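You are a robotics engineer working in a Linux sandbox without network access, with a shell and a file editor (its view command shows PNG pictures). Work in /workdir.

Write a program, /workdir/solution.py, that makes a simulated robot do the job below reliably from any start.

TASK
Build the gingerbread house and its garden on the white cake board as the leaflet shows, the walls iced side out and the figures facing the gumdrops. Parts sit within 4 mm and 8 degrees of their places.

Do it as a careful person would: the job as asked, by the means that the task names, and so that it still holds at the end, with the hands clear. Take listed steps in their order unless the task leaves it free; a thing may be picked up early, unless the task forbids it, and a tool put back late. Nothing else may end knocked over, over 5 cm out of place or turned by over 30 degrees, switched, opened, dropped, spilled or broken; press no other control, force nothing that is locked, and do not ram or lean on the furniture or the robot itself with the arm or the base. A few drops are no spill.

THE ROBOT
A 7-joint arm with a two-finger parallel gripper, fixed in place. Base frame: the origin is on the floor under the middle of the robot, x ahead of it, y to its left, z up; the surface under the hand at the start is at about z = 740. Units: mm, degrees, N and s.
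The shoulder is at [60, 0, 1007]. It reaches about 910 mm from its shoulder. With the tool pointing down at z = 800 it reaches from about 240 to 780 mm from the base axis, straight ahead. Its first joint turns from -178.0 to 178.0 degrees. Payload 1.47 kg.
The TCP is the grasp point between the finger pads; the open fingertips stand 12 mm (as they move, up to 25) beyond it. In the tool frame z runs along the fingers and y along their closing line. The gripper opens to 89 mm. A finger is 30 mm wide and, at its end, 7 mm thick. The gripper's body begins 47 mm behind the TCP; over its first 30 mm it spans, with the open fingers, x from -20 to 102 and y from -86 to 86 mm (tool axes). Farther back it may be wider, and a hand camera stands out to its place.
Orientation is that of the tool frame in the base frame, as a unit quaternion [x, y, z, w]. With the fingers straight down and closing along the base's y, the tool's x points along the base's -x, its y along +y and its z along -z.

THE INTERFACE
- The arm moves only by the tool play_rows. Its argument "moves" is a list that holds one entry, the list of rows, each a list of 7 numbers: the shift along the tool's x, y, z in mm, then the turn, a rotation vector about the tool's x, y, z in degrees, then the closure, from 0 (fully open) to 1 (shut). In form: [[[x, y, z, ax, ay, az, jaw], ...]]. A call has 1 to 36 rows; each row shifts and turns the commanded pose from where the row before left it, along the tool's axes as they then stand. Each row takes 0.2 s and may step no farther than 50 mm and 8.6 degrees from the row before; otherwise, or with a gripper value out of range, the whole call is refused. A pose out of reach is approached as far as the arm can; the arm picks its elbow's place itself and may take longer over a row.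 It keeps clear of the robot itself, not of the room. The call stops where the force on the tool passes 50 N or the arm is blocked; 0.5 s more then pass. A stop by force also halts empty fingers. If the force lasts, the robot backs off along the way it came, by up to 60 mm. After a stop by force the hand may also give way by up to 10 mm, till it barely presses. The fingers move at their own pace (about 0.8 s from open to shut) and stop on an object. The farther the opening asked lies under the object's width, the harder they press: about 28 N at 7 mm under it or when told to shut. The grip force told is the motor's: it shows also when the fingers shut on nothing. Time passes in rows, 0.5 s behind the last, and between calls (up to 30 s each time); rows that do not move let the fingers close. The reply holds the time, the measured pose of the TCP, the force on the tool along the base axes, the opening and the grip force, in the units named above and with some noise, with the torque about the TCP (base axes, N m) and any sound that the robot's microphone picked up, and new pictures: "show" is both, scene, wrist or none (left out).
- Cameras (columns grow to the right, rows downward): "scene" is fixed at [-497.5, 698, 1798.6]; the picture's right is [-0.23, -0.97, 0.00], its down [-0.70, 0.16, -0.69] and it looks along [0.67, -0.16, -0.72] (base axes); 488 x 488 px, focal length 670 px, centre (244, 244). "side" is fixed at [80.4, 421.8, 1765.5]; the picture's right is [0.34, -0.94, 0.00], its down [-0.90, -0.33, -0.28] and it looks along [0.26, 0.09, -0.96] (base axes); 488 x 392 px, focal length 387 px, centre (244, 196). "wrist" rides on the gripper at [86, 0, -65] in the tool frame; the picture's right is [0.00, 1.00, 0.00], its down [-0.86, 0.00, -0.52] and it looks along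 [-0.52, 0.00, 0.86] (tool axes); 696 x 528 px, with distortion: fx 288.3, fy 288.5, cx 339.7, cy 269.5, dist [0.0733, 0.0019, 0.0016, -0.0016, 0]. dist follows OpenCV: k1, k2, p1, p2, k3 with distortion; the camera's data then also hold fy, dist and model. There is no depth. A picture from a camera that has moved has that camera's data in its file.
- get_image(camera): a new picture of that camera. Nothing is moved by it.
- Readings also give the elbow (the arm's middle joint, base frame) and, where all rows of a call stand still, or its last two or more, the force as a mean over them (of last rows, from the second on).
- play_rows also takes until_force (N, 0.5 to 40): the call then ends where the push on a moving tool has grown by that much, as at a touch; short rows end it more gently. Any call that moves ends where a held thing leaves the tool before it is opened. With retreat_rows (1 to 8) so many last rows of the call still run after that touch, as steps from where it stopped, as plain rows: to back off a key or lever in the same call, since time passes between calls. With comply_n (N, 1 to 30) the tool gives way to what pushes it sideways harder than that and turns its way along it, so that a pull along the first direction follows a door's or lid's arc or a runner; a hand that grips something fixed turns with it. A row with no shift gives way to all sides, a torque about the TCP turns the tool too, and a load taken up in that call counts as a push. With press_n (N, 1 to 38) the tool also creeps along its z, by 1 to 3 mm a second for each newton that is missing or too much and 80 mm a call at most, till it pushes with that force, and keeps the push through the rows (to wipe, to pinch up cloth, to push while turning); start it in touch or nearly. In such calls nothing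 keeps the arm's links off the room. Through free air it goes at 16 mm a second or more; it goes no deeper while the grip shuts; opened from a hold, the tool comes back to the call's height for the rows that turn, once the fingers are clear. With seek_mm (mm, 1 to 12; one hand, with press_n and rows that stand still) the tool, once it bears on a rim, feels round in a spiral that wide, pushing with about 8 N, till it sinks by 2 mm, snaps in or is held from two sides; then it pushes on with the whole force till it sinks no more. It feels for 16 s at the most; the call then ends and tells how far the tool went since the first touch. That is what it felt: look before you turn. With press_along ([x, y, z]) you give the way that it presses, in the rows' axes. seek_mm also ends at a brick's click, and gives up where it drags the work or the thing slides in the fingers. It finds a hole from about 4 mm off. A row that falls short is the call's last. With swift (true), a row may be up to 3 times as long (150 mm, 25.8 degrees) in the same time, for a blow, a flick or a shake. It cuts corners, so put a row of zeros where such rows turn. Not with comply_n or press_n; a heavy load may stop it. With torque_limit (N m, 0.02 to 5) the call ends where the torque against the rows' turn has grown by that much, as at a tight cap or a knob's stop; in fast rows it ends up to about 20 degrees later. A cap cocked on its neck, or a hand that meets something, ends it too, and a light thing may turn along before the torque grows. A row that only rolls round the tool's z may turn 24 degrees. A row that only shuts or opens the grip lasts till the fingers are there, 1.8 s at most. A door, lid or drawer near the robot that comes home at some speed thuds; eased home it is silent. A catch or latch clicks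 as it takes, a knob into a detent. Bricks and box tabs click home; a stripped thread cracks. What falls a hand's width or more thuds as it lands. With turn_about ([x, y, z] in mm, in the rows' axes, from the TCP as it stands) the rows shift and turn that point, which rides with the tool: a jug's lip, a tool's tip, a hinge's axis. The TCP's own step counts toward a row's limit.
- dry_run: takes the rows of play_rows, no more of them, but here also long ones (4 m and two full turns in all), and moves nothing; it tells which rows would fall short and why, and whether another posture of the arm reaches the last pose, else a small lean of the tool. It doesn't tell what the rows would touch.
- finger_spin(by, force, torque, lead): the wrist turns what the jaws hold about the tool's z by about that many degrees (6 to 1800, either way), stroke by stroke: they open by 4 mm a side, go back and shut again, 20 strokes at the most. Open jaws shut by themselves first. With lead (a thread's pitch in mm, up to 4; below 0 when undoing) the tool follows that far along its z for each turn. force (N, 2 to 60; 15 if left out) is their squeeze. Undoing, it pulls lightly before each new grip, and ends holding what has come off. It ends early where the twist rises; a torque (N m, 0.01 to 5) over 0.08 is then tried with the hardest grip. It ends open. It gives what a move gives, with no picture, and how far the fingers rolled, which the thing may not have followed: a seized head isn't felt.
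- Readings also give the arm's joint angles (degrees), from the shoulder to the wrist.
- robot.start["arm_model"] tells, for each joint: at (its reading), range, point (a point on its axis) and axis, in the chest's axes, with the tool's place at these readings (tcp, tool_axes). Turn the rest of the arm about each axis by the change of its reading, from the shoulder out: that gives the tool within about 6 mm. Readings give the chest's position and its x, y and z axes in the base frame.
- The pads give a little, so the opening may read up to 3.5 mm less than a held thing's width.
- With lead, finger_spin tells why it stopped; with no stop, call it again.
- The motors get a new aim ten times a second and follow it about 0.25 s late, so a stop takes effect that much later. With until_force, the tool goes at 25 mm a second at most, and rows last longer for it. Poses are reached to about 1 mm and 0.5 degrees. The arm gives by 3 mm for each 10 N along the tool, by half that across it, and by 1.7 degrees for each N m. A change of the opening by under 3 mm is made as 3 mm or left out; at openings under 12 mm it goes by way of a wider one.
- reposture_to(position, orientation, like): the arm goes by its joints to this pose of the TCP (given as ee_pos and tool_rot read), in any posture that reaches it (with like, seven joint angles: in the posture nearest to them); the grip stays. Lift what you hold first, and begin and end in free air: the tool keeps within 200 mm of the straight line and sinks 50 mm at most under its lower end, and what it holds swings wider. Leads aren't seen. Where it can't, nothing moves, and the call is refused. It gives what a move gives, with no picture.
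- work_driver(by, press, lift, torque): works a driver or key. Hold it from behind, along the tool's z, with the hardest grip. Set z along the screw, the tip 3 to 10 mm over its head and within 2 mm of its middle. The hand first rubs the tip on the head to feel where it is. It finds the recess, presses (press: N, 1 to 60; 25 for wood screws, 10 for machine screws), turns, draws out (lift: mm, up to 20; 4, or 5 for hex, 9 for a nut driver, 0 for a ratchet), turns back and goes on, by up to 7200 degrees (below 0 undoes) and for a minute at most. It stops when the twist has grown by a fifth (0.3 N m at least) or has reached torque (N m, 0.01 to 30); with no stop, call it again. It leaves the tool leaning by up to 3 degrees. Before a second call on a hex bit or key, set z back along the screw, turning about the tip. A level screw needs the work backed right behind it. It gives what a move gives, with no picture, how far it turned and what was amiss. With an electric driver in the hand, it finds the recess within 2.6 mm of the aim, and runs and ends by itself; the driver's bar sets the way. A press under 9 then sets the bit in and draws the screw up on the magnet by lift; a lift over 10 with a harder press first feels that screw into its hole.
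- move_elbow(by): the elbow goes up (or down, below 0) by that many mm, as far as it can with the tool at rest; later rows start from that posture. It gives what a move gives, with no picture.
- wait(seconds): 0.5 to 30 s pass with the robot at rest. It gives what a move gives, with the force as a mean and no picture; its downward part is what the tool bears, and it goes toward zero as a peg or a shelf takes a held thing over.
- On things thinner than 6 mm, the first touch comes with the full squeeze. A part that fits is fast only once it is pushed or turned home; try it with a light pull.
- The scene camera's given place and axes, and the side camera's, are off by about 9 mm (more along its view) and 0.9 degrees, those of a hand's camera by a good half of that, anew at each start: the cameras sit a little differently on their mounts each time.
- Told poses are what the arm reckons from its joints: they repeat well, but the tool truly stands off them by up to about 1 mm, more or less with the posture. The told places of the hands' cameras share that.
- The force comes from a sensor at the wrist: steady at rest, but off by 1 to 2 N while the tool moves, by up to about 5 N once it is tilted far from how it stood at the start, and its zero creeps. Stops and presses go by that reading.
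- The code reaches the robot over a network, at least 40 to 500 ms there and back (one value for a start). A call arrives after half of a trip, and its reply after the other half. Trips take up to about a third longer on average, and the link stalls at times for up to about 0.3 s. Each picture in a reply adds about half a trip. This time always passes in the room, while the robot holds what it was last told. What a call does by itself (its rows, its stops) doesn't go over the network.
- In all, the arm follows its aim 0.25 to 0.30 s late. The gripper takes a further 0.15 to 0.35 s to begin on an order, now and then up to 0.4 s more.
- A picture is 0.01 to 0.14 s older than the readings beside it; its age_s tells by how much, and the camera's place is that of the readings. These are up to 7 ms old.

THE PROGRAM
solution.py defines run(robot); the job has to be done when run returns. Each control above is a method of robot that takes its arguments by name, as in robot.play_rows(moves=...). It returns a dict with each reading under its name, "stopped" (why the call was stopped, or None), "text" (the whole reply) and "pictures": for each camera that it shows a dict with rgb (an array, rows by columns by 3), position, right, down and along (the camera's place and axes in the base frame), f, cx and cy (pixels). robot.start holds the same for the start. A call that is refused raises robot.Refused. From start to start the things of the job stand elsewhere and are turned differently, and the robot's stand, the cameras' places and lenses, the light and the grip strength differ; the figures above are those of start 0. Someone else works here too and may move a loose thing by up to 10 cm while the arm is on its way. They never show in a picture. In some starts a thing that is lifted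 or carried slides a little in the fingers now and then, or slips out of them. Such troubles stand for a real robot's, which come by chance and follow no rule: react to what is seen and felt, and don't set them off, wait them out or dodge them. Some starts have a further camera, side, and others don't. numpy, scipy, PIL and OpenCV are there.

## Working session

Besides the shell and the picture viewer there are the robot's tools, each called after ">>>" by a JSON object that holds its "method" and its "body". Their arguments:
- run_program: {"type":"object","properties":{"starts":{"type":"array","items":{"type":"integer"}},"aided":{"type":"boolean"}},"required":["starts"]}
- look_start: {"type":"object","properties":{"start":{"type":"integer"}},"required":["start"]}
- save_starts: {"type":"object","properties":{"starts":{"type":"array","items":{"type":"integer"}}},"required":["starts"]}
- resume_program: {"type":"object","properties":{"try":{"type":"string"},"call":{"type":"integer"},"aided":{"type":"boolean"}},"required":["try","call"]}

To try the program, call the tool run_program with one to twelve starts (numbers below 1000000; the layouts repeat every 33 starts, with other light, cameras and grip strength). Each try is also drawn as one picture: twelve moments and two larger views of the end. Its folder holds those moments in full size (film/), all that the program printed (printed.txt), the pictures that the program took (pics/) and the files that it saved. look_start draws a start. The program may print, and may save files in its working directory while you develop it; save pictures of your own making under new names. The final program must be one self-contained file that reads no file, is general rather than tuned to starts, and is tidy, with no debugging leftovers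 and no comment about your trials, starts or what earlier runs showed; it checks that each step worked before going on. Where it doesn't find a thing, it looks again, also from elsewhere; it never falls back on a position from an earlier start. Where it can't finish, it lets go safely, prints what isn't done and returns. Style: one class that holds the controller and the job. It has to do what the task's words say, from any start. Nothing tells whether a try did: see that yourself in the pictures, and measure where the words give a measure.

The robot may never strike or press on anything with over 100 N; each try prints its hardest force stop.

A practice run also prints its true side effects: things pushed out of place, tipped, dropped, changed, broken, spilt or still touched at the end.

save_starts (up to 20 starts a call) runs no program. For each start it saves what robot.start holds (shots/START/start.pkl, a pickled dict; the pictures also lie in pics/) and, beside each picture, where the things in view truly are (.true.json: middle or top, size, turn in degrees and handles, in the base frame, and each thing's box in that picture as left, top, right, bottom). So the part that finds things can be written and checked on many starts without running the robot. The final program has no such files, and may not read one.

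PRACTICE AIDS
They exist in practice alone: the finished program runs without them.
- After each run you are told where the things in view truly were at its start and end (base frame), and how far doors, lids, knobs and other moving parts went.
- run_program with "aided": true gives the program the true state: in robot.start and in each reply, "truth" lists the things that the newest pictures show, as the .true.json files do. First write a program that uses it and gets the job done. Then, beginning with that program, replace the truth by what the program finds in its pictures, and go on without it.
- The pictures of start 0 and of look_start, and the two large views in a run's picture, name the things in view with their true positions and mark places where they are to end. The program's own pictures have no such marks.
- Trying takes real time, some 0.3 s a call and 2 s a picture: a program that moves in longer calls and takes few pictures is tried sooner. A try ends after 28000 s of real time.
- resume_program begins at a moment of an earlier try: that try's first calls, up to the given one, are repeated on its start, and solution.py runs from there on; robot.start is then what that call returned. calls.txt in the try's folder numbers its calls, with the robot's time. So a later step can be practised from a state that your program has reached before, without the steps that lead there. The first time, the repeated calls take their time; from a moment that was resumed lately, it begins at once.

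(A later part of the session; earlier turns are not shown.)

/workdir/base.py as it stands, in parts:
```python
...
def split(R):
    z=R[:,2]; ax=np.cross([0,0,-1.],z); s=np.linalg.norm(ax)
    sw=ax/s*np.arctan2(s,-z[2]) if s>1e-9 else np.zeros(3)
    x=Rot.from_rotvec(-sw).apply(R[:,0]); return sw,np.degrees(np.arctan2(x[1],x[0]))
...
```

>>> {"method": "run_program", "body": {"starts": [39,42,46,36,40,45,38,43]}}

```text
start 39: the program ran to its end; ended at 1520 s after 800 calls; force stops 0; side effects: gh tree1 broken; picture: runs/025_start39/film.png
truly, at the start (base frame, mm): slotted cake board middle [460.0, 30.0, 748.0], turned -90.0 degrees; back gable middle [545.0, 362.0, 804.0], turned -90.0 degrees; door gable middle [475.0, 362.0, 804.0], turned -90.0 degrees; gingerbread wall middle [405.0, 384.0, 779.0], turned -90.0 degrees; gingerbread wall middle [405.0, 256.0, 779.0], turned -90.0 degrees; gingerbread tree middle [545.0, 228.0, 786.0], turned -90.0 degrees; gingerbread tree middle [475.0, 228.0, 786.0], turned -90.0 degrees; gingerbread man middle [340.0, 270.0, 779.0], turned -90.0 degrees; gingerbread snowman middle [340.0, 370.0, 780.0], turned -90.0 degrees; roof slab middle [532.0, -220.0, 767.0], turned -90.0 degrees; roof slab middle [442.0, -220.0, 767.0], turned -90.0 degrees; long candy stick middle [369.0, -220.0, 768.0], turned 0.0 degrees; short candy stick middle [545.0, -355.0, 775.0], turned 90.0 degrees; short candy stick middle [497.0, -355.0, 775.0], turned 90.0 degrees; short candy stick middle [449.0, -355.0, 775.0], turned 90.0 degrees; short candy stick middle [401.0, -355.0, 775.0], turned 90.0 degrees
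truly, at the end (base frame, mm): slotted cake board middle [460.0, 30.0, 748.0], turned -90.0 degrees; back gable middle [545.0, 362.0, 804.0], turned -90.0 degrees; door gable middle [475.0, 362.0, 804.0], turned -90.0 degrees; gingerbread wall middle [405.0, 384.0, 779.0], turned -90.0 degrees; gingerbread wall middle [405.0, 257.0, 779.0], turned -90.0 degrees; gingerbread tree middle [546.0, 228.0, 786.0], turned -90.0 degrees; gingerbread tree middle [-8854.0, 8847.0, -59960.0], turned -93.0 degrees; gingerbread man middle [341.0, 270.0, 779.0], turned -90.0 degrees; gingerbread snowman middle [340.0, 370.0, 780.0], turned -90.0 degrees; roof slab middle [533.0, -220.0, 767.0], turned -90.0 degrees; roof slab middle [443.0, -220.0, 767.0], turned -90.0 degrees; long candy stick middle [370.0, -220.0, 768.0], turned 0.0 degrees; short candy stick middle [546.0, -355.0, 775.0], turned 90.0 degrees; short candy stick middle [497.0, -356.0, 775.0], turned 100.0 degrees; short candy stick middle [450.0, -355.0, 775.0], turned 90.0 degrees; short candy stick middle [402.0, -355.0, 775.0], turned 90.0 degrees
cpu 19 calls 797 shots 21

start 42: the program ran to its end; ended at 1511 s after 759 calls; force stops 0; side effects: gh side1 broken; gh tree1 broken; picture: runs/025_start42/film.png
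truly, at the start (base frame, mm): slotted cake board middle [375.0, 417.0, 748.0], turned -45.0 degrees; back gable middle [200.0, 712.0, 804.0], turned -45.0 degrees; door gable middle [151.0, 663.0, 804.0], turned -45.0 degrees; gingerbread wall middle [86.0, 629.0, 779.0], turned -45.0 degrees; gingerbread wall middle [176.0, 538.0, 779.0], turned -45.0 degrees; gingerbread tree middle [295.0, 617.0, 786.0], turned -45.0 degrees; gingerbread tree middle [245.0, 568.0, 786.0], turned -45.0 degrees; gingerbread man middle [120.0, 502.0, 779.0], turned -45.0 degrees; gingerbread snowman middle [50.0, 573.0, 780.0], turned -45.0 degrees; roof slab middle [598.0, 368.0, 765.0], turned 134.0 degrees; roof slab middle [539.0, 228.0, 767.0], turned -45.0 degrees; long candy stick middle [487.0, 176.0, 768.0], turned 45.0 degrees; short candy stick middle [707.0, 205.0, 775.0], turned 135.0 degrees; short candy stick middle [673.0, 171.0, 775.0], turned 135.0 degrees; short candy stick middle [639.0, 137.0, 775.0], turned 135.0 degrees; short candy stick middle [605.0, 103.0, 775.0], turned 135.0 degrees
truly, at the end (base frame, mm): slotted cake board middle [375.0, 417.0, 748.0], turned -45.0 degrees; back gable middle [200.0, 712.0, 804.0], turned -45.0 degrees; door gable middle [151.0, 662.0, 804.0], turned -45.0 degrees; gingerbread wall middle [85.0, 628.0, 779.0], turned -45.0 degrees; gingerbread wall middle [-11031.0, -1344.0, -59967.0], turned -44.0 degrees; gingerbread tree middle [295.0, 617.0, 786.0], turned -45.0 degrees; gingerbread tree middle [-12445.0, 71.0, -59960.0], turned -43.0 degrees; gingerbread man middle [120.0, 502.0, 779.0], turned -45.0 degrees; gingerbread snowman middle [49.0, 573.0, 780.0], turned -45.0 degrees; roof slab middle [599.0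, 368.0, 765.0], turned 135.0 degrees; roof slab middle [539.0, 227.0, 767.0], turned -45.0 degrees; long candy stick middle [487.0, 176.0, 768.0], turned 45.0 degrees; short candy stick middle [707.0, 204.0, 775.0], turned 135.0 degrees; short candy stick middle [673.0, 171.0, 775.0], turned 139.0 degrees; short candy stick middle [639.0, 137.0, 775.0], turned 135.0 degrees; short candy stick middle [605.0, 103.0, 775.0], turned 135.0 degrees
cpu 19 calls 759 shots 21

start 46: the program ran to its end; ended at 1523 s after 850 calls; force stops 0; side effects: gh side1 broken; gh tree1 broken; picture: runs/025_start46/film.png
truly, at the start (base frame, mm): slotted cake board middle [375.0, 342.0, 748.0], turned -44.0 degrees; back gable middle [200.0, 641.0, 804.0], turned -45.0 degrees; door gable middle [151.0, 592.0, 804.0], turned -45.0 degrees; gingerbread wall middle [86.0, 558.0, 779.0], turned -45.0 degrees; gingerbread wall middle [176.0, 467.0, 779.0], turned -45.0 degrees; gingerbread tree middle [295.0, 547.0, 786.0], turned -45.0 degrees; gingerbread tree middle [245.0, 497.0, 786.0], turned -45.0 degrees; gingerbread man middle [120.0, 431.0, 779.0], turned -45.0 degrees; gingerbread snowman middle [50.0, 502.0, 780.0], turned -45.0 degrees; roof slab middle [564.0, 291.0, 767.0], turned -46.0 degrees; roof slab middle [542.0, 155.0, 767.0], turned -44.0 degrees; long candy stick middle [491.0, 102.0, 768.0], turned 46.0 degrees; short candy stick middle [711.0, 134.0, 775.0], turned 136.0 degrees; short candy stick middle [677.0, 100.0, 775.0], turned 136.0 degrees; short candy stick middle [644.0, 66.0, 775.0], turned 136.0 degrees; short candy stick middle [610.0, 31.0, 775.0], turned 136.0 degrees
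truly, at the end (base frame, mm): slotted cake board middle [375.0, 342.0, 748.0], turned -44.0 degrees; back gable middle [200.0, 641.0, 804.0], turned -45.0 degrees; door gable middle [151.0, 591.0, 804.0], turned -45.0 degrees; gingerbread wall middle [85.0, 558.0, 779.0], turned -45.0 degrees; gingerbread wall middle [-11031.0, -1414.0, -59967.0], turned -45.0 degrees; gingerbread tree middle [295.0, 546.0, 786.0], turned -45.0 degrees; gingerbread tree middle [-12445.0, 0.0, -59960.0], turned -43.0 degrees; gingerbread man middle [120.0, 431.0, 779.0], turned -45.0 degrees; gingerbread snowman middle [49.0, 502.0, 780.0], turned -45.0 degrees; roof slab middle [564.0, 290.0, 767.0], turned -46.0 degrees; roof slab middle [542.0, 154.0, 767.0], turned -44.0 degrees; long candy stick middle [491.0, 102.0, 768.0], turned 46.0 degrees; short candy stick middle [710.0, 133.0, 775.0], turned 135.0 degrees; short candy stick middle [677.0, 98.0, 775.0], turned 140.0 degrees; short candy stick middle [643.0, 64.0, 775.0], turned 136.0 degrees; short candy stick middle [609.0, 30.0, 775.0], turned 136.0 degrees
cpu 21 calls 850 shots 21

start 36: the program ran to its end; ended at 1507 s after 876 calls; force stops 0; side effects: none; picture: runs/025_start36/film.png
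truly, at the start (base frame, mm): slotted cake board middle [364.0, 451.0, 748.0], turned -40.0 degrees; back gable middle [200.0, 783.0, 804.0], turned -45.0 degrees; door gable middle [151.0, 733.0, 804.0], turned -45.0 degrees; gingerbread wall middle [86.0, 699.0, 779.0], turned -45.0 degrees; gingerbread wall middle [176.0, 609.0, 779.0], turned -45.0 degrees; gingerbread tree middle [295.0, 688.0, 786.0], turned -45.0 degrees; gingerbread tree middle [245.0, 639.0, 786.0], turned -45.0 degrees; gingerbread man middle [120.0, 573.0, 779.0], turned -45.0 degrees; gingerbread snowman middle [50.0, 643.0, 780.0], turned -45.0 degrees; roof slab middle [630.0, 373.0, 767.0], turned -40.0 degrees; roof slab middle [572.0, 304.0, 767.0], turned -40.0 degrees; long candy stick middle [526.0, 248.0, 768.0], turned 50.0 degrees; short candy stick middle [742.0, 297.0, 775.0], turned 140.0 degrees; short candy stick middle [711.0, 260.0, 775.0], turned 140.0 degrees; short candy stick middle [680.0, 223.0, 775.0], turned 140.0 degrees; short candy stick middle [650.0, 186.0, 775.0], turned 140.0 degrees
truly, at the end (base frame, mm): slotted cake board middle [364.0, 451.0, 748.0], turned -40.0 degrees; back gable middle [200.0, 783.0, 804.0], turned -45.0 degrees; door gable middle [151.0, 733.0, 804.0], turned -45.0 degrees; gingerbread wall middle [86.0, 699.0, 779.0], turned -45.0 degrees; gingerbread wall middle [176.0, 609.0, 779.0], turned -45.0 degrees; gingerbread tree middle [295.0, 688.0, 786.0], turned -45.0 degrees; gingerbread tree middle [245.0, 638.0, 786.0], turned -46.0 degrees; gingerbread man middle [120.0, 573.0, 779.0], turned -45.0 degrees; gingerbread snowman middle [50.0, 643.0, 780.0], turned -45.0 degrees; roof slab middle [630.0, 373.0, 767.0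], turned -40.0 degrees; roof slab middle [572.0, 304.0, 767.0], turned -40.0 degrees; long candy stick middle [526.0, 248.0, 768.0], turned 50.0 degrees; short candy stick middle [742.0, 297.0, 775.0], turned 140.0 degrees; short candy stick middle [711.0, 259.0, 775.0], turned 150.0 degrees; short candy stick middle [680.0, 223.0, 775.0], turned 140.0 degrees; short candy stick middle [650.0, 186.0, 775.0], turned 140.0 degrees
cpu 20 calls 876 shots 19

start 40: the program ran to its end; ended at 1510 s after 778 calls; force stops 0; side effects: gh side1 broken; gh tree1 broken; picture: runs/025_start40/film.png
truly, at the start (base frame, mm): slotted cake board middle [348.0, 445.0, 748.0], turned -48.0 degrees; back gable middle [200.0, 783.0, 804.0], turned -45.0 degrees; door gable middle [151.0, 733.0, 804.0], turned -45.0 degrees; gingerbread wall middle [86.0, 699.0, 779.0], turned -45.0 degrees; gingerbread wall middle [176.0, 609.0, 779.0], turned -45.0 degrees; gingerbread tree middle [295.0, 688.0, 786.0], turned -45.0 degrees; gingerbread tree middle [245.0, 639.0, 786.0], turned -45.0 degrees; gingerbread man middle [120.0, 573.0, 779.0], turned -45.0 degrees; gingerbread snowman middle [50.0, 643.0, 780.0], turned -45.0 degrees; roof slab middle [638.0, 351.0, 767.0], turned -51.0 degrees; roof slab middle [569.0, 294.0, 767.0], turned -51.0 degrees; long candy stick middle [512.0, 248.0, 768.0], turned 39.0 degrees; short candy stick middle [734.0, 255.0, 775.0], turned 129.0 degrees; short candy stick middle [697.0, 225.0, 775.0], turned 129.0 degrees; short candy stick middle [660.0, 194.0, 775.0], turned 129.0 degrees; short candy stick middle [622.0, 164.0, 775.0], turned 129.0 degrees
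truly, at the end (base frame, mm): slotted cake board middle [348.0, 445.0, 748.0], turned -48.0 degrees; back gable middle [200.0, 783.0, 804.0], turned -45.0 degrees; door gable middle [151.0, 733.0, 804.0], turned -45.0 degrees; gingerbread wall middle [86.0, 699.0, 779.0], turned -45.0 degrees; gingerbread wall middle [-11031.0, -1273.0, -59967.0], turned -45.0 degrees; gingerbread tree middle [295.0, 688.0, 786.0], turned -45.0 degrees; gingerbread tree middle [-12445.0, 141.0, -59960.0], turned -46.0 degrees; gingerbread man middle [119.0, 573.0, 779.0], turned -46.0 degrees; gingerbread snowman middle [49.0, 643.0, 780.0], turned -45.0 degrees; roof slab middle [638.0, 351.0, 767.0], turned -51.0 degrees; roof slab middle [568.0, 294.0, 767.0], turned -51.0 degrees; long candy stick middle [512.0, 248.0, 768.0], turned 39.0 degrees; short candy stick middle [734.0, 255.0, 775.0], turned 129.0 degrees; short candy stick middle [696.0, 224.0, 775.0], turned 133.0 degrees; short candy stick middle [659.0, 194.0, 775.0], turned 129.0 degrees; short candy stick middle [622.0, 163.0, 775.0], turned 129.0 degrees
cpu 20 calls 778 shots 23

start 45: the program ran to its end; ended at 1520 s after 949 calls; force stops 0; side effects: none; picture: runs/025_start45/film.png
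truly, at the start (base frame, mm): slotted cake board middle [445.0, 417.0, 748.0], turned -45.0 degrees; back gable middle [271.0, 712.0, 804.0], turned -45.0 degrees; door gable middle [221.0, 663.0, 804.0], turned -45.0 degrees; gingerbread wall middle [156.0, 629.0, 779.0], turned -45.0 degrees; gingerbread wall middle [247.0, 538.0, 779.0], turned -45.0 degrees; gingerbread tree middle [366.0, 617.0, 786.0], turned -45.0 degrees; gingerbread tree middle [316.0, 568.0, 786.0], turned -45.0 degrees; gingerbread man middle [191.0, 502.0, 779.0], turned -45.0 degrees; gingerbread snowman middle [120.0, 573.0, 780.0], turned -45.0 degrees; roof slab middle [685.0, 317.0, 767.0], turned -39.0 degrees; roof slab middle [628.0, 247.0, 767.0], turned -39.0 degrees; long candy stick middle [582.0, 191.0, 768.0], turned 51.0 degrees; short candy stick middle [798.0, 242.0, 775.0], turned 141.0 degrees; short candy stick middle [767.0, 205.0, 775.0], turned 141.0 degrees; short candy stick middle [737.0, 168.0, 775.0], turned 141.0 degrees; short candy stick middle [707.0, 130.0, 775.0], turned 141.0 degrees
truly, at the end (base frame, mm): slotted cake board middle [445.0, 417.0, 748.0], turned -45.0 degrees; back gable middle [271.0, 712.0, 804.0], turned -45.0 degrees; door gable middle [221.0, 663.0, 804.0], turned -45.0 degrees; gingerbread wall middle [156.0, 629.0, 779.0], turned -45.0 degrees; gingerbread wall middle [247.0, 538.0, 779.0], turned -45.0 degrees; gingerbread tree middle [366.0, 617.0, 786.0], turned -45.0 degrees; gingerbread tree middle [316.0, 569.0, 786.0], turned -43.0 degrees; gingerbread man middle [191.0, 502.0, 779.0], turned -45.0 degrees; gingerbread snowman middle [120.0, 573.0, 780.0], turned -45.0 degrees; roof slab middle [685.0, 317.0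, 767.0], turned -39.0 degrees; roof slab middle [628.0, 247.0, 767.0], turned -39.0 degrees; long candy stick middle [582.0, 191.0, 768.0], turned 51.0 degrees; short candy stick middle [798.0, 242.0, 775.0], turned 141.0 degrees; short candy stick middle [768.0, 204.0, 775.0], turned 145.0 degrees; short candy stick middle [737.0, 167.0, 775.0], turned 141.0 degrees; short candy stick middle [707.0, 130.0, 775.0], turned 141.0 degrees
cpu 22 calls 949 shots 19

start 38: the program ran to its end; ended at 1534 s after 903 calls; force stops 0; side effects: gh side1 broken; gh tree1 broken; gh man broken; picture: runs/025_start38/film.png
truly, at the start (base frame, mm): slotted cake board middle [375.0, 346.0, 748.0], turned -45.0 degrees; back gable middle [200.0, 641.0, 804.0], turned -45.0 degrees; door gable middle [151.0, 592.0, 804.0], turned -45.0 degrees; gingerbread wall middle [86.0, 558.0, 779.0], turned -45.0 degrees; gingerbread wall middle [176.0, 467.0, 779.0], turned -45.0 degrees; gingerbread tree middle [295.0, 547.0, 786.0], turned -45.0 degrees; gingerbread tree middle [245.0, 497.0, 786.0], turned -45.0 degrees; gingerbread man middle [120.0, 431.0, 779.0], turned -45.0 degrees; gingerbread snowman middle [50.0, 502.0, 780.0], turned -45.0 degrees; roof slab middle [617.0, 249.0, 767.0], turned -47.0 degrees; roof slab middle [551.0, 188.0, 767.0], turned -47.0 degrees; long candy stick middle [497.0, 138.0, 768.0], turned 43.0 degrees; short candy stick middle [718.0, 158.0, 775.0], turned 133.0 degrees; short candy stick middle [683.0, 126.0, 775.0], turned 133.0 degrees; short candy stick middle [648.0, 93.0, 775.0], turned 133.0 degrees; short candy stick middle [613.0, 61.0, 775.0], turned 133.0 degrees
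truly, at the end (base frame, mm): slotted cake board middle [375.0, 346.0, 748.0], turned -45.0 degrees; back gable middle [200.0, 641.0, 804.0], turned -45.0 degrees; door gable middle [151.0, 592.0, 804.0], turned -45.0 degrees; gingerbread wall middle [86.0, 558.0, 779.0], turned -45.0 degrees; gingerbread wall middle [-11031.0, -1414.0, -59967.0], turned -45.0 degrees; gingerbread tree middle [295.0, 547.0, 786.0], turned -45.0 degrees; gingerbread tree middle [-12445.0, 0.0, -59960.0], turned -43.0 degrees; gingerbread man middle [-13152.0, 707.0, -59967.0], turned -45.0 degrees; gingerbread snowman middle [50.0, 502.0, 780.0], turned -45.0 degrees; roof slab middle [617.0, 248.0, 767.0], turned -47.0 degrees; roof slab middle [551.0, 187.0, 767.0], turned -47.0 degrees; long candy stick middle [497.0, 138.0, 768.0], turned 43.0 degrees; short candy stick middle [718.0, 158.0, 775.0], turned 133.0 degrees; short candy stick middle [683.0, 125.0, 775.0], turned 136.0 degrees; short candy stick middle [647.0, 93.0, 775.0], turned 133.0 degrees; short candy stick middle [612.0, 60.0, 775.0], turned 133.0 degrees
cpu 22 calls 901 shots 23

start 43: the program ran to its end; ended at 1510 s after 857 calls; force stops 0; side effects: gh tree1 broken; picture: runs/025_start43/film.png
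truly, at the start (base frame, mm): slotted cake board middle [410.0, 453.0, 748.0], turned -45.0 degrees; back gable middle [235.0, 747.0, 804.0], turned -45.0 degrees; door gable middle [186.0, 698.0, 804.0], turned -45.0 degrees; gingerbread wall middle [121.0, 664.0, 779.0], turned -45.0 degrees; gingerbread wall middle [211.0, 573.0, 779.0], turned -45.0 degrees; gingerbread tree middle [330.0, 653.0, 786.0], turned -45.0 degrees; gingerbread tree middle [281.0, 603.0, 786.0], turned -45.0 degrees; gingerbread man middle [156.0, 537.0, 779.0], turned -45.0 degrees; gingerbread snowman middle [85.0, 608.0, 780.0], turned -45.0 degrees; roof slab middle [633.0, 367.0, 767.0], turned -47.0 degrees; roof slab middle [588.0, 273.0, 767.0], turned -43.0 degrees; long candy stick middle [538.0, 220.0, 768.0], turned 47.0 degrees; short candy stick middle [757.0, 255.0, 775.0], turned 137.0 degrees; short candy stick middle [724.0, 220.0, 775.0], turned 137.0 degrees; short candy stick middle [691.0, 185.0, 775.0], turned 137.0 degrees; short candy stick middle [658.0, 150.0, 775.0], turned 137.0 degrees
truly, at the end (base frame, mm): slotted cake board middle [410.0, 453.0, 748.0], turned -45.0 degrees; back gable middle [235.0, 747.0, 804.0], turned -45.0 degrees; door gable middle [186.0, 698.0, 804.0], turned -45.0 degrees; gingerbread wall middle [121.0, 664.0, 779.0], turned -45.0 degrees; gingerbread wall middle [212.0, 573.0, 779.0], turned -45.0 degrees; gingerbread tree middle [330.0, 653.0, 786.0], turned -45.0 degrees; gingerbread tree middle [-12410.0, 106.0, -59960.0], turned -45.0 degrees; gingerbread man middle [156.0, 537.0, 779.0], turned -45.0 degrees; gingerbread snowman middle [85.0, 608.0, 780.0], turned -45.0 degrees; roof slab middle [633.0, 366.0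, 767.0], turned -47.0 degrees; roof slab middle [588.0, 273.0, 767.0], turned -44.0 degrees; long candy stick middle [538.0, 220.0, 768.0], turned 46.0 degrees; short candy stick middle [757.0, 254.0, 775.0], turned 136.0 degrees; short candy stick middle [723.0, 220.0, 775.0], turned 141.0 degrees; short candy stick middle [691.0, 184.0, 775.0], turned 136.0 degrees; short candy stick middle [657.0, 150.0, 775.0], turned 136.0 degrees
cpu 20 calls 856 shots 21
```

```bash
cd /workdir; python - <<'E'
import glob,re,collections,numpy as np
d=collections.defaultdict(list); ev=collections.Counter()
for f in sorted(glob.glob('runs/025_start*/grips.txt')):
    for l in open(f):
        w=l.split(); key=(w[1],w[2])
        G=[float(x[1:].split('/')[0]) for x in w[3:] if x[0]=='G']
        H=[float(x.split('/')[0]) for x in w[3:] if x[0].isdigit()]
        if '!' in l or max(G+H+[0])>6: print(f[9:16],l.strip()); ev[key]+=1
        elif len(G)==3: d[key].append(G)
for k in sorted(d):
    a=np.array(d[k]); print(k,len(a),'events',ev[k],a.mean(0).round(1),a.std(0).round(1),a.min(0),a.max(0))
E
```

```text
start38 left_tree post 6.02 p4.6/11.6 o0.1/20.5 G25.2/11.6!
start38 left_wall post 6.02 p5.0/11.6 o0.1/20.5 G0.2/0.0!
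start38 man open 6.02 a0.1/88.4 a0.0/30.0 a0.0/20.1 o0.1/20.1 G1.1/7.3 1.1/7.3 16.2/6.9
start39 left_tree post 6.02 p11.1/11.9 o0.0/20.0 G7.0/7.5!
start40 left_tree post 6.02 p5.1/12.0 o0.0/20.4 G0.2/7.2 o0.1/20.0! G0.1/6.0
start40 left_wall post 6.02 p5.1/11.6 o0.0/20.4 G0.5/7.2 o0.1/19.6! G0.0/5.6
start40 man post 6.02 p5.3/11.6 o0.0/20.4 G22.8/6.8
start42 left_tree post 6.35 p4.9/11.9 o0.1/20.4 G20.3/7.1
start42 left_tree post 6.02 p5.2/11.9 o0.1/20.4 G9.4/9.2!
start43 left_tree post 6.02 p4.1/12.0 o0.1/20.4 G10.5/10.1!
start43 left_wall post 6.02 p4.0/11.5 o0.1/19.7 G18.5/6.7
start45 left_tree post 6.02 p4.8/12.0 o0.0/20.4 G21.3/6.7
start45 left_tree open 6.02 a0.1/88.8 a0.1/30.4 a0.0/19.5 o0.0/19.5 G21.1/6.7
start45 left_tree post 6.02 p4.5/11.5 o0.1/20.4 G21.6/6.7
start45 left_tree post 6.02 p4.2/11.5 o0.1/20.4 G20.8/6.7
start45 left_tree post 6.02 p4.1/11.5 o0.1/20.4 G21.2/6.7
start46 left_tree post 6.02 p5.1/11.5 o0.2/20.5 G27.6/14.7!
('open', '6.02') 17 events 2 [2.  2.5 2.5] [1.6 1.  1. ] [0. 0. 0.] [4.4 3.5 3.2]
('open', '6.35') 19 events 0 [1.5 2.2 2.5] [1.1 1.  0.9] [0. 0. 0.] [3.1 3.4 3.5]
('open', '6.6') 15 events 0 [1.  1.5 2.2] [1.2 1.1 1. ] [0. 0. 0.] [3.7 3.  3.4]
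('post', '6.02') 20 events 14 [1.6 2.1 2.1] [1.6 1.2 1.3] [0. 0. 0.] [4.6 3.7 3.3]
('post', '6.35') 33 events 1 [0.6 2.  2.5] [0.7 0.9 1. ] [0. 0. 0.] [2.3 3.3 3.5]
('post', '6.6') 34 events 0 [0.6 2.  2.6] [0.7 0.6 0.8] [0. 0. 0.] [2.4 2.9 3.5]
('post+air', '6.02') 19 events 0 [2.2 2.6 2.7] [1.5 1.  1. ] [0.1 0.  0. ] [4.9 3.9 3.6]
('post+air', '6.35') 17 events 0 [1.5 2.3 2.6] [1.1 1.  0.9] [0.  0.1 0. ] [3.5 3.8 3.7]
('post+air', '6.6') 16 events 0 [1.7 2.2 2.6] [1.2 0.9 0.8] [0.  0.1 0. ] [3.4 3.7 3.4]
('post+shut', '6.02') 16 events 0 [2.2 2.7 2.9] [0.7 0.8 0.8] [0. 0. 0.] [2.9 3.4 3.4]
('post+shut', '6.35') 17 events 0 [2.2 2.4 2.5] [0.9 0.9 1. ] [0.  0.1 0. ] [3.3 3.2 3.5]
('post+shut', '6.6') 17 events 0 [2.1 2.5 2.7] [0.8 0.9 1. ] [0.  0.1 0. ] [3.1 3.5 3.7]
('shut', '6.02') 18 events 0 [1.9 2.3 2.6] [0.9 1.  1.1] [0. 0. 0.] [2.8 3.2 3.4]
('shut', '6.35') 17 events 0 [2.2 2.6 2.7] [0.7 0.7 0.8] [0.  0.1 0. ] [3.1 3.5 3.4]
('shut', '6.6') 17 events 0 [2.1 2.4 2.6] [0.8 0.9 0.9] [0.  0.  0.1] [3.  3.1 3.3]
('softpost', '6.02') 18 events 0 [3.4 2.9 2.8] [0.9 0.8 0.7] [0.  0.2 0.1] [4.1 3.5 3.4]
('softpost', '6.35') 17 events 0 [1.5 1.8 2.3] [1.7 1.4 1. ] [0. 0. 0.] [4.2 4.  3.6]
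('softpost', '6.6') 18 events 0 [0.1 0.5 1.9] [0.1 0.3 0.8] [0.  0.1 0. ] [0.2 1.2 2.8]
```

```bash
cd /workdir; python - <<'E'
import glob,re,collections,numpy as np
d=collections.defaultdict(list); ev=collections.Counter()
for f in sorted(glob.glob('runs/025_start*/grips.txt')):
    for l in open(f):
        w=l.split(); key=(w[1],w[2])
        G=[float(x[1:].split('/')[0]) for x in w[3:] if x[0]=='G']
        H=[float(x.split('/')[0]) for x in w[3:] if x[0].isdigit()]
        if '!' in l or max(G+H+[0])>6: ev[key]+=1
        elif len(G)==3 and G[2]>0.4: d[key].append(G)
        elif len(G)<3: print(l.strip()[:150])
for k in sorted(d):
    a=np.array(d[k]); print(k,len(a),'events',ev[k],a.mean(0).round(1),a.std(0).round(1),a.min(0),a.max(0))
E
grep -h "shut" runs/025_start36/grips.txt runs/025_start45/grips.txt | cut -d' ' -f2- | head -24; grep -h " post " runs/025_start36/grips.txt | cut -d' ' -f2-
```

```text
left_wall post 6.02 p4.9/11.6 o0.0/20.4 a_move_was_cut_short:_stopped_in_row_1:_the_held_thing_left_the_tool;_the_commanded_pose_is_now_the_measured_o
left_wall post 6.02 p5.1/11.5 o0.1/20.5 a_move_was_cut_short:_stopped_in_row_1:_the_held_thing_left_the_tool;_the_commanded_pose_is_now_the_measured_o
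('open', '6.02') 15 events 2 [2.3 2.8 2.8] [1.5 0.5 0.3] [0.1 2.1 1.9] [4.4 3.5 3.2]
('open', '6.35') 17 events 0 [1.6 2.5 2.8] [1.1 0.7 0.3] [0.1 0.6 2.3] [3.1 3.4 3.5]
('open', '6.6') 13 events 0 [1.2 1.7 2.6] [1.3 1.  0.5] [0.  0.1 1.8] [3.7 3.  3.4]
('post', '6.02') 15 events 14 [2.1 2.8 2.9] [1.5 0.4 0.3] [0.2 2.  2. ] [4.6 3.7 3.3]
('post', '6.35') 29 events 1 [0.7 2.3 2.8] [0.7 0.5 0.4] [0.  1.2 2. ] [2.3 3.3 3.5]
('post', '6.6') 32 events 0 [0.6 2.1 2.7] [0.7 0.4 0.4] [0.  1.1 1.8] [2.4 2.9 3.5]
('post+air', '6.02') 17 events 0 [2.4 2.9 3. ] [1.4 0.5 0.3] [0.3 1.9 2.4] [4.9 3.9 3.6]
('post+air', '6.35') 16 events 0 [1.6 2.4 2.8] [1.1 0.9 0.6] [0.  0.5 1.8] [3.5 3.8 3.7]
('post+air', '6.6') 15 events 0 [1.8 2.4 2.8] [1.1 0.8 0.4] [0.  0.9 1.9] [3.4 3.7 3.4]
('post+shut', '6.02') 15 events 0 [2.4 2.9 3. ] [0.3 0.3 0.2] [1.8 2.3 2.6] [2.9 3.4 3.4]
('post+shut', '6.35') 15 events 0 [2.5 2.7 2.9] [0.4 0.3 0.4] [1.8 2.1 2.1] [3.3 3.2 3.5]
('post+shut', '6.6') 15 events 0 [2.4 2.9 3. ] [0.3 0.3 0.4] [1.8 2.4 2.3] [3.1 3.5 3.7]
('shut', '6.02') 15 events 0 [2.3 2.7 3. ] [0.3 0.3 0.4] [1.8 2.1 2.1] [2.8 3.2 3.4]
('shut', '6.35') 16 events 0 [2.3 2.8 2.9] [0.4 0.4 0.4] [1.6 2.1 1.6] [3.1 3.5 3.4]
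('shut', '6.6') 15 events 0 [2.4 2.7 2.9] [0.4 0.3 0.3] [1.8 2.1 2.3] [3.  3.1 3.3]
('softpost', '6.02') 17 events 0 [3.5 3.  2.9] [0.5 0.4 0.3] [2.3 2.2 2.1] [4.1 3.5 3.4]
('softpost', '6.35') 15 events 0 [1.7 2.  2.6] [1.7 1.3 0.5] [0.  0.5 1.8] [4.2 4.  3.6]
('softpost', '6.6') 16 events 0 [0.1 0.5 2.1] [0.1 0.3 0.5] [0.  0.1 1.5] [0.2 1.2 2.8]
post+shut 6.35 p10.3/12.1 a20.9/0.0 a0.1/20.1 o0.1/20.1 G2.2/7.1 2.2/7.1 3.0/6.8 o0.1/20.1 G3.1/6.8 o0.0/20.1 G3.1/6.8 o0.1/20.1
shut 6.02 a22.2/0.0 a0.0/20.1 o0.0/20.1 G1.9/7.1 2.3/7.1 2.1/6.8 o0.0/20.1 G2.9/7.1 o0.0/19.5 G3.3/6.8 o0.0/19.5
post+shut 6.02 p10.6/12.1 a21.1/0.0 a0.1/20.1 o0.1/20.1 G2.2/7.1 2.0/7.1 2.9/6.8 o0.1/20.1 G3.4/6.8 o0.0/20.1 G3.0/6.8 o0.1/19.5
post+shut 6.6 p10.2/12.1 a21.1/0.0 a0.0/20.1 o0.0/20.1 G2.8/7.1 2.7/7.1 2.7/6.8 o0.1/20.1 G3.2/6.8 o0.0/20.1 G3.5/6.8 o0.1/20.1
shut 6.6 a22.2/0.0 a0.0/20.1 o0.0/20.1 G2.4/7.1 2.3/7.1 2.4/6.8 o0.0/20.1 G3.0/6.8 o0.0/20.1 G2.5/6.8 o0.0/20.1
shut 6.35 a22.1/0.0 a0.0/20.1 o0.0/20.1 G2.6/6.8 2.4/6.8 2.7/7.1 o0.2/20.1 G2.6/7.1 o0.0/19.5 G2.8/6.8 o0.1/19.5
shut 6.02 a21.6/0.0 a0.0/20.1 o0.1/20.1 G2.3/7.1 2.1/7.1 2.8/6.8 o0.1/20.1 G3.2/7.1 o0.0/19.5 G3.3/7.1 o0.0/19.5
post+shut 6.02 p10.4/12.1 a21.1/0.0 a0.0/20.1 o0.0/20.1 G2.1/7.1 3.2/6.8 2.0/6.8 o0.1/20.1 G3.2/7.1 o0.0/19.5 G2.9/7.1 o0.1/19.5
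post+shut 6.35 p10.6/12.1 a21.5/0.0 a0.1/20.1 o0.0/20.1 G2.6/7.1 2.2/7.1 2.2/6.8 o0.1/20.1 G2.5/7.1 o0.2/20.1 G2.6/6.8 o0.1/20.1
shut 6.35 a21.6/0.0 a0.0/20.1 o0.1/20.1 G2.3/7.1 2.2/7.1 2.0/6.8 o0.1/20.1 G2.2/7.1 o0.0/19.5 G3.2/6.8 o0.1/20.1
post+shut 6.6 p10.3/12.1 a21.0/0.0 a0.2/20.1 o0.0/20.1 G2.6/7.1 2.1/7.1 2.9/6.8 o0.0/20.1 G2.8/6.8 o0.1/20.1 G3.1/6.8 o0.1/20.1
shut 6.6 a21.6/0.0 a0.1/20.1 o0.1/20.1 G3.0/7.1 2.3/7.1 2.5/6.8 o0.1/20.1 G2.3/6.8 o0.1/19.5 G3.0/7.1 o0.0/19.5
shut 6.6 a20.9/0.0 a0.1/19.9 o0.0/19.9 G1.8/7.1 2.2/7.1 2.0/6.7 o0.1/19.9 G2.5/6.7 o0.0/19.9 G3.0/6.7 o0.1/19.9
post+shut 6.02 p4.5/12.0 a21.0/0.0 a0.1/19.9 o0.0/19.9 G2.5/7.1 2.3/6.7 2.5/6.7 o0.1/19.9 G3.1/7.1 o0.0/19.5 G3.3/7.1 o0.1/19.5
post+shut 6.35 p3.3/11.5 a21.0/0.0 a0.1/19.9 o0.1/19.9 G3.0/7.1 2.6/7.1 2.3/7.1 o0.0/19.9 G2.8/7.1 o0.0/19.5 G3.2/6.7 o0.0/19.5
post+shut 6.6 p4.2/11.5 a21.5/0.0 a0.0/19.9 o0.2/19.9 G2.3/6.7 2.5/6.7 2.9/6.7 o0.0/19.9 G3.1/6.7 o0.0/19.9 G3.1/7.1 o0.1/19.5
shut 6.35 a21.1/0.0 a0.0/19.9 o0.1/19.9 G1.7/7.1 2.5/7.1 2.9/6.7 o0.0/19.9 G3.0/7.1 o0.1/19.5 G2.6/6.7 o0.2/19.9
shut 6.02 a21.3/0.0 a0.1/19.9 o0.1/19.9 G2.3/7.1 2.0/7.1 2.2/6.7 o0.0/19.9 G2.6/7.1 o0.1/19.5 G3.1/6.7 o0.0/19.5
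shut 6.02 a21.6/0.0 a0.0/19.9 o0.0/19.9 G1.9/7.1 2.7/6.7 2.9/6.7 o0.0/19.9 G2.5/7.1 o0.0/19.9 G3.0/7.1 o0.0/19.9
post+shut 6.35 p4.5/11.5 a20.8/0.0 a0.0/19.9 o0.0/19.9 G2.7/7.1 2.5/7.1 2.4/6.7 o0.1/19.9 G2.6/7.1 o0.2/19.5 G2.7/7.1 o0.0/19.5
post+shut 6.02 p4.3/11.5 a21.3/0.0 a0.0/19.9 o0.1/19.9 G2.5/7.1 2.6/7.1 2.3/7.1 o0.0/19.9 G2.7/6.7 o0.1/19.5 G2.8/7.1 o0.1/19.5
post+shut 6.6 p4.0/11.5 a18.6/0.0 a0.1/19.9 o0.2/19.9 G2.2/7.1 2.1/6.7 2.8/7.1 o0.0/19.9 G3.2/7.1 o0.0/19.5 G3.1/7.1 o0.1/19.5
shut 6.6 a20.9/0.0 a0.0/19.9 o0.0/19.9 G2.7/7.1 2.6/7.1 2.5/6.7 o0.2/19.9 G2.5/6.7 o0.1/19.9 G2.7/6.7 o0.0/19.9
shut 6.35 a20.7/0.0 a0.0/19.9 o0.1/19.9 G2.4/7.1 2.7/7.1 2.2/6.7 o0.1/19.9 G2.8/7.1 o0.2/19.5 G2.7/7.1 o0.1/19.9
post 6.02 p10.9/12.1 o0.1/20.1 G1.3/7.1 2.0/6.8 1.6/6.8 o0.1/20.1 G3.0/6.8 o0.1/20.1 G3.3/7.1 o0.0/19.5
post 6.6 p10.5/12.1 o0.1/20.1 G1.9/6.8 1.8/6.8 1.3/7.1 o0.1/20.1 G2.2/6.8 o0.0/20.1 G2.2/7.1 o0.0/19.5
post 6.02 p10.2/12.1 o0.0/20.1 G1.5/7.1 1.9/7.1 1.2/7.1 o0.0/20.1 G2.3/7.1 o0.2/20.1 G2.9/6.8 o0.1/20.1
post 6.6 p10.6/12.1 o0.1/20.1 G2.1/6.8 1.6/6.8 1.5/7.1 o0.0/20.1 G2.4/7.1 o0.0/19.5 G2.6/7.1 o0.1/19.5
post 6.35 p10.5/12.1 o0.1/20.1 G1.5/7.1 1.3/7.1 1.7/7.1 o0.1/20.1 G3.2/6.8 o0.0/20.1 G2.8/6.8 o0.1/19.5
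post 6.35 p10.5/12.1 o0.1/20.1 G1.5/7.1 1.6/7.1 1.3/7.1 o0.0/20.1 G2.5/6.8 o0.0/19.5 G3.5/6.8 o0.0/19.5
post 6.35 p10.9/12.1 o0.0/20.1 G1.9/7.1 1.7/7.1 2.1/7.1 o0.1/20.1 G3.0/7.1 o0.0/20.1 G3.2/6.8 o0.1/19.5
post 6.6 p10.6/12.1 o0.2/20.1 G2.1/7.1 1.5/7.1 1.7/7.1 o0.0/20.1 G2.2/6.8 o0.0/20.1 G3.3/6.8 o0.0/19.5
post 6.35 p11.0/12.1 o0.0/20.1 G2.3/7.1 2.0/7.1 2.6/6.8 o0.0/20.1 G3.3/7.1 o0.0/19.5 G3.0/7.1 o0.0/19.5
post 6.6 p11.4/12.1 o0.1/20.1 G2.1/7.1 1.7/7.1 1.9/7.1 o0.1/20.1 G2.5/7.1 o0.0/19.5 G3.0/7.1 o0.1/19.5
post 6.02 p11.1/12.1 o0.1/20.1 G0.6/7.1 o0.0/20.1 G2.9/7.1 o0.0/20.1 G2.8/6.8 o0.0/19.5
post 6.02 p11.3/12.1 o0.2/20.1 G1.3/7.1 2.0/6.8 1.1/6.8 o0.2/20.1 G3.4/7.1 o0.0/20.1 G2.8/6.8 o0.0/20.1
post 6.35 p10.7/11.5 o0.0/20.1 G1.4/7.1 0.8/6.8 1.3/6.8 o0.0/20.1 G2.3/7.1 o0.0/20.1 G3.1/7.1 o0.1/19.5
```

```bash
cd /workdir; grep -H "LOST\|SLID\|ERROR\|FIND\|relocate" runs/02[0-3]*/log.txt | sed 's/runs.//; s/.log.txt//' | cut -c1-190 | awk -F: '{c[$1]++; if (c[$1]<=7) print}'
```

```text
020_start1:[160 445s] FIND back left post
020_start2:[37 128s] ERROR a move was cut short: out of reach ['  File "solution.py", line 629, in travel', '  File "solution.py", line 595, in move', '  File "solution.py", line 585, in pla
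020_start2:[38 130s] ERROR a move was cut short: out of reach ['  File "solution.py", line 629, in travel', '  File "solution.py", line 595, in move', '  File "solution.py", line 585, in pla
020_start2:[39 133s] ERROR a move was cut short: out of reach ['  File "solution.py", line 629, in travel', '  File "solution.py", line 595, in move', '  File "solution.py", line 585, in pla
020_start2:[40 135s] ERROR a move was cut short: out of reach ['  File "solution.py", line 629, in travel', '  File "solution.py", line 595, in move', '  File "solution.py", line 585, in pla
020_start2:[41 137s] ERROR a move was cut short: out of reach ['  File "solution.py", line 629, in travel', '  File "solution.py", line 595, in move', '  File "solution.py", line 585, in pla
020_start2:[42 139s] ERROR a move was cut short: out of reach ['  File "solution.py", line 629, in travel', '  File "solution.py", line 595, in move', '  File "solution.py", line 585, in pla
020_start2:[43 141s] ERROR a move was cut short: out of reach ['  File "solution.py", line 629, in travel', '  File "solution.py", line 595, in move', '  File "solution.py", line 585, in pla
020_start8:[139 384s] SLID
020_start8:[207 503s] ERROR it does not go in ['  File "solution.py", line 1310, in place', '  File "solution.py", line 1255, in insert', '  File "solution.py", line 1246, in feel_in']
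020_start8:[264 591s] ERROR it does not go in ['  File "solution.py", line 1310, in place', '  File "solution.py", line 1255, in insert', '  File "solution.py", line 1246, in feel_in']
020_start8:[310 664s] ERROR it does not go in ['  File "solution.py", line 1310, in place', '  File "solution.py", line 1255, in insert', '  File "solution.py", line 1246, in feel_in']
020_start8:[365 750s] ERROR it does not go in ['  File "solution.py", line 1310, in place', '  File "solution.py", line 1255, in insert', '  File "solution.py", line 1246, in feel_in']
020_start9:[59 180s] SLID
020_start9:[190 524s] FIND front left post
021_start19:[46 146s] relocate board [ 0.23  0.11 -1.47] 0.9
021_start4:[348 838s] SLID
022_start19:[43 140s] relocate board [ 0.26  0.16 -0.97] 0.93
022_start19:[136 397s] relocate board [-0.27  0.21  1.38] 0.58
022_start19:[193 536s] relocate board [0.37 0.41 0.64] 0.58
022_start19:[354 942s] SLID
022_start19:[374 1001s] relocate board [-1.12  0.43  0.39] 0.61
022_start19:[418 1120s] SLID
022_start33:[121 298s] FIND left roof slab
022_start33:[135 335s] ERROR it was not found ['  File "solution.py", line 1448, in attempt', '  File "solution.py", line 1229, in pick', '  File "solution.py", line 1010, in find']
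022_start33:[135 335s] FIND left roof slab
022_start33:[218 514s] SLID
022_start33:[282 590s] ERROR it does not go in ['  File "solution.py", line 1377, in deliver', '  File "solution.py", line 1322, in insert', '  File "solution.py", line 1313, in feel_in']
022_start33:[538 1112s] SLID
022_start33:[539 1113s] SLID
022_start51:[338 775s] SLID
022_start51:[356 815s] SLID
022_start57:[63 173s] SLID
022_start57:[102 275s] SLID
022_start57:[166 436s] SLID
023_start34:[59 172s] SLID
023_start34:[127 333s] LOST stopped in row 4: the held thing left the tool; the commanded pose is now the measured one ['stopped in row 4: the held thing left the tool; the commanded pose is
023_start34:[127 333s] ERROR it slipped out of the fingers ['  File "solution.py", line 1258, in lift', '  File "solution.py", line 616, in move', '  File "solution.py", line 600, in play']
023_start34:[130 340s] FIND left roof slab
023_start34:[142 385s] SLID
023_start34:[143 386s] SLID
023_start34:[162 435s] SLID
023_start35:[251 617s] SLID
023_start35:[351 847s] SLID
023_start35:[366 884s] SLID
023_start35:[453 1085s] SLID
023_start36:[59 169s] SLID
023_start36:[364 860s] SLID
023_start38:[61 162s] ERROR it does not go in ['  File "solution.py", line 1380, in deliver', '  File "solution.py", line 1334, in insert', '  File "solution.py", line 1316, in feel_in']
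023_start38:[154 377s] SLID
023_start38:[338 759s] SLID
023_start38:[368 826s] SLID
023_start38:[384 863s] SLID
023_start38:[414 935s] SLID
023_start39:[45 138s] FIND door gable
023_start39:[48 146s] relocate board [-0.04 -0.06 -0.31] 0.95
023_start39:[50 153s] FIND door gable
023_start39:[52 157s] relocate board [-0.35 -0.23  0.28] 0.96
023_start39:[54 164s] FIND door gable
023_start39:[56 168s] relocate board [-0.25  0.01  0.32] 0.96
023_start39:[58 175s] FIND door gable
023_start40:[231 550s] SLID
023_start40:[380 882s] SLID
023_start41:[89 237s] ERROR it caught on the way down ['  File "solution.py", line 1451, in attempt', '  File "solution.py", line 1392, in place', '  File "solution.py", line 1375, in delive
023_start41:[113 285s] LOST stopped in row 5: the held thing left the tool; the commanded pose is now the measured one ['stopped in row 5: the held thing left the tool; the commanded pose is
023_start41:[113 285s] ERROR it slipped out of the fingers ['  File "solution.py", line 650, in route', '  File "solution.py", line 616, in move', '  File "solution.py", line 600, in play']
023_start41:[116 292s] FIND right roof slab
023_start41:[158 388s] SLID
023_start41:[366 807s] SLID
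023_start41:[381 838s] SLID
023_start42:[62 186s] SLID
023_start42:[115 334s] SLID
023_start42:[148 426s] SLID
023_start42:[189 518s] SLID
023_start42:[248 653s] FIND left tree
023_start42:[250 661s] relocate board [-0.17 -0.19  0.31] 0.61
023_start42:[252 667s] FIND left tree
023_start43:[118 309s] SLID
023_start43:[135 347s] SLID
023_start43:[315 738s] SLID
023_start43:[348 809s] SLID
023_start44:[138 364s] SLID
023_start44:[153 398s] SLID
023_start44:[174 441s] LOST stopped in row 10: the held thing left the tool; the commanded pose is now the measured one ['stopped in row 10: the held thing left the tool; the commanded pose 
023_start44:[174 441s] ERROR it slipped out of the fingers ['  File "solution.py", line 650, in route', '  File "solution.py", line 616, in move', '  File "solution.py", line 600, in play']
023_start44:[175 443s] FIND back right post
023_start44:[177 450s] relocate board [-0.18  0.18  0.37] 0.59
023_start44:[179 457s] FIND back right post
023_start45:[41 126s] SLID
023_start45:[262 560s] ERROR it does not go in ['  File "solution.py", line 1380, in deliver', '  File "solution.py", line 1325, in insert', '  File "solution.py", line 1316, in feel_in']
023_start45:[318 627s] ERROR it does not go in ['  File "solution.py", line 1380, in deliver', '  File "solution.py", line 1325, in insert', '  File "solution.py", line 1316, in feel_in']
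023_start45:[441 866s] SLID
023_start45:[470 927s] SLID
023_start45:[486 964s] SLID
023_start46:[230 573s] FIND left tree
023_start46:[232 581s] relocate board [0.21 0.16 0.45] 0.61
023_start46:[234 587s] FIND left tree
023_start46:[236 595s] relocate board [-0.03  0.05  0.34] 0.61
023_start46:[238 601s] FIND left tree
023_start46:[240 609s] relocate board [0.29 0.02 0.24] 0.61
023_start46:[242 615s] FIND left tree
```

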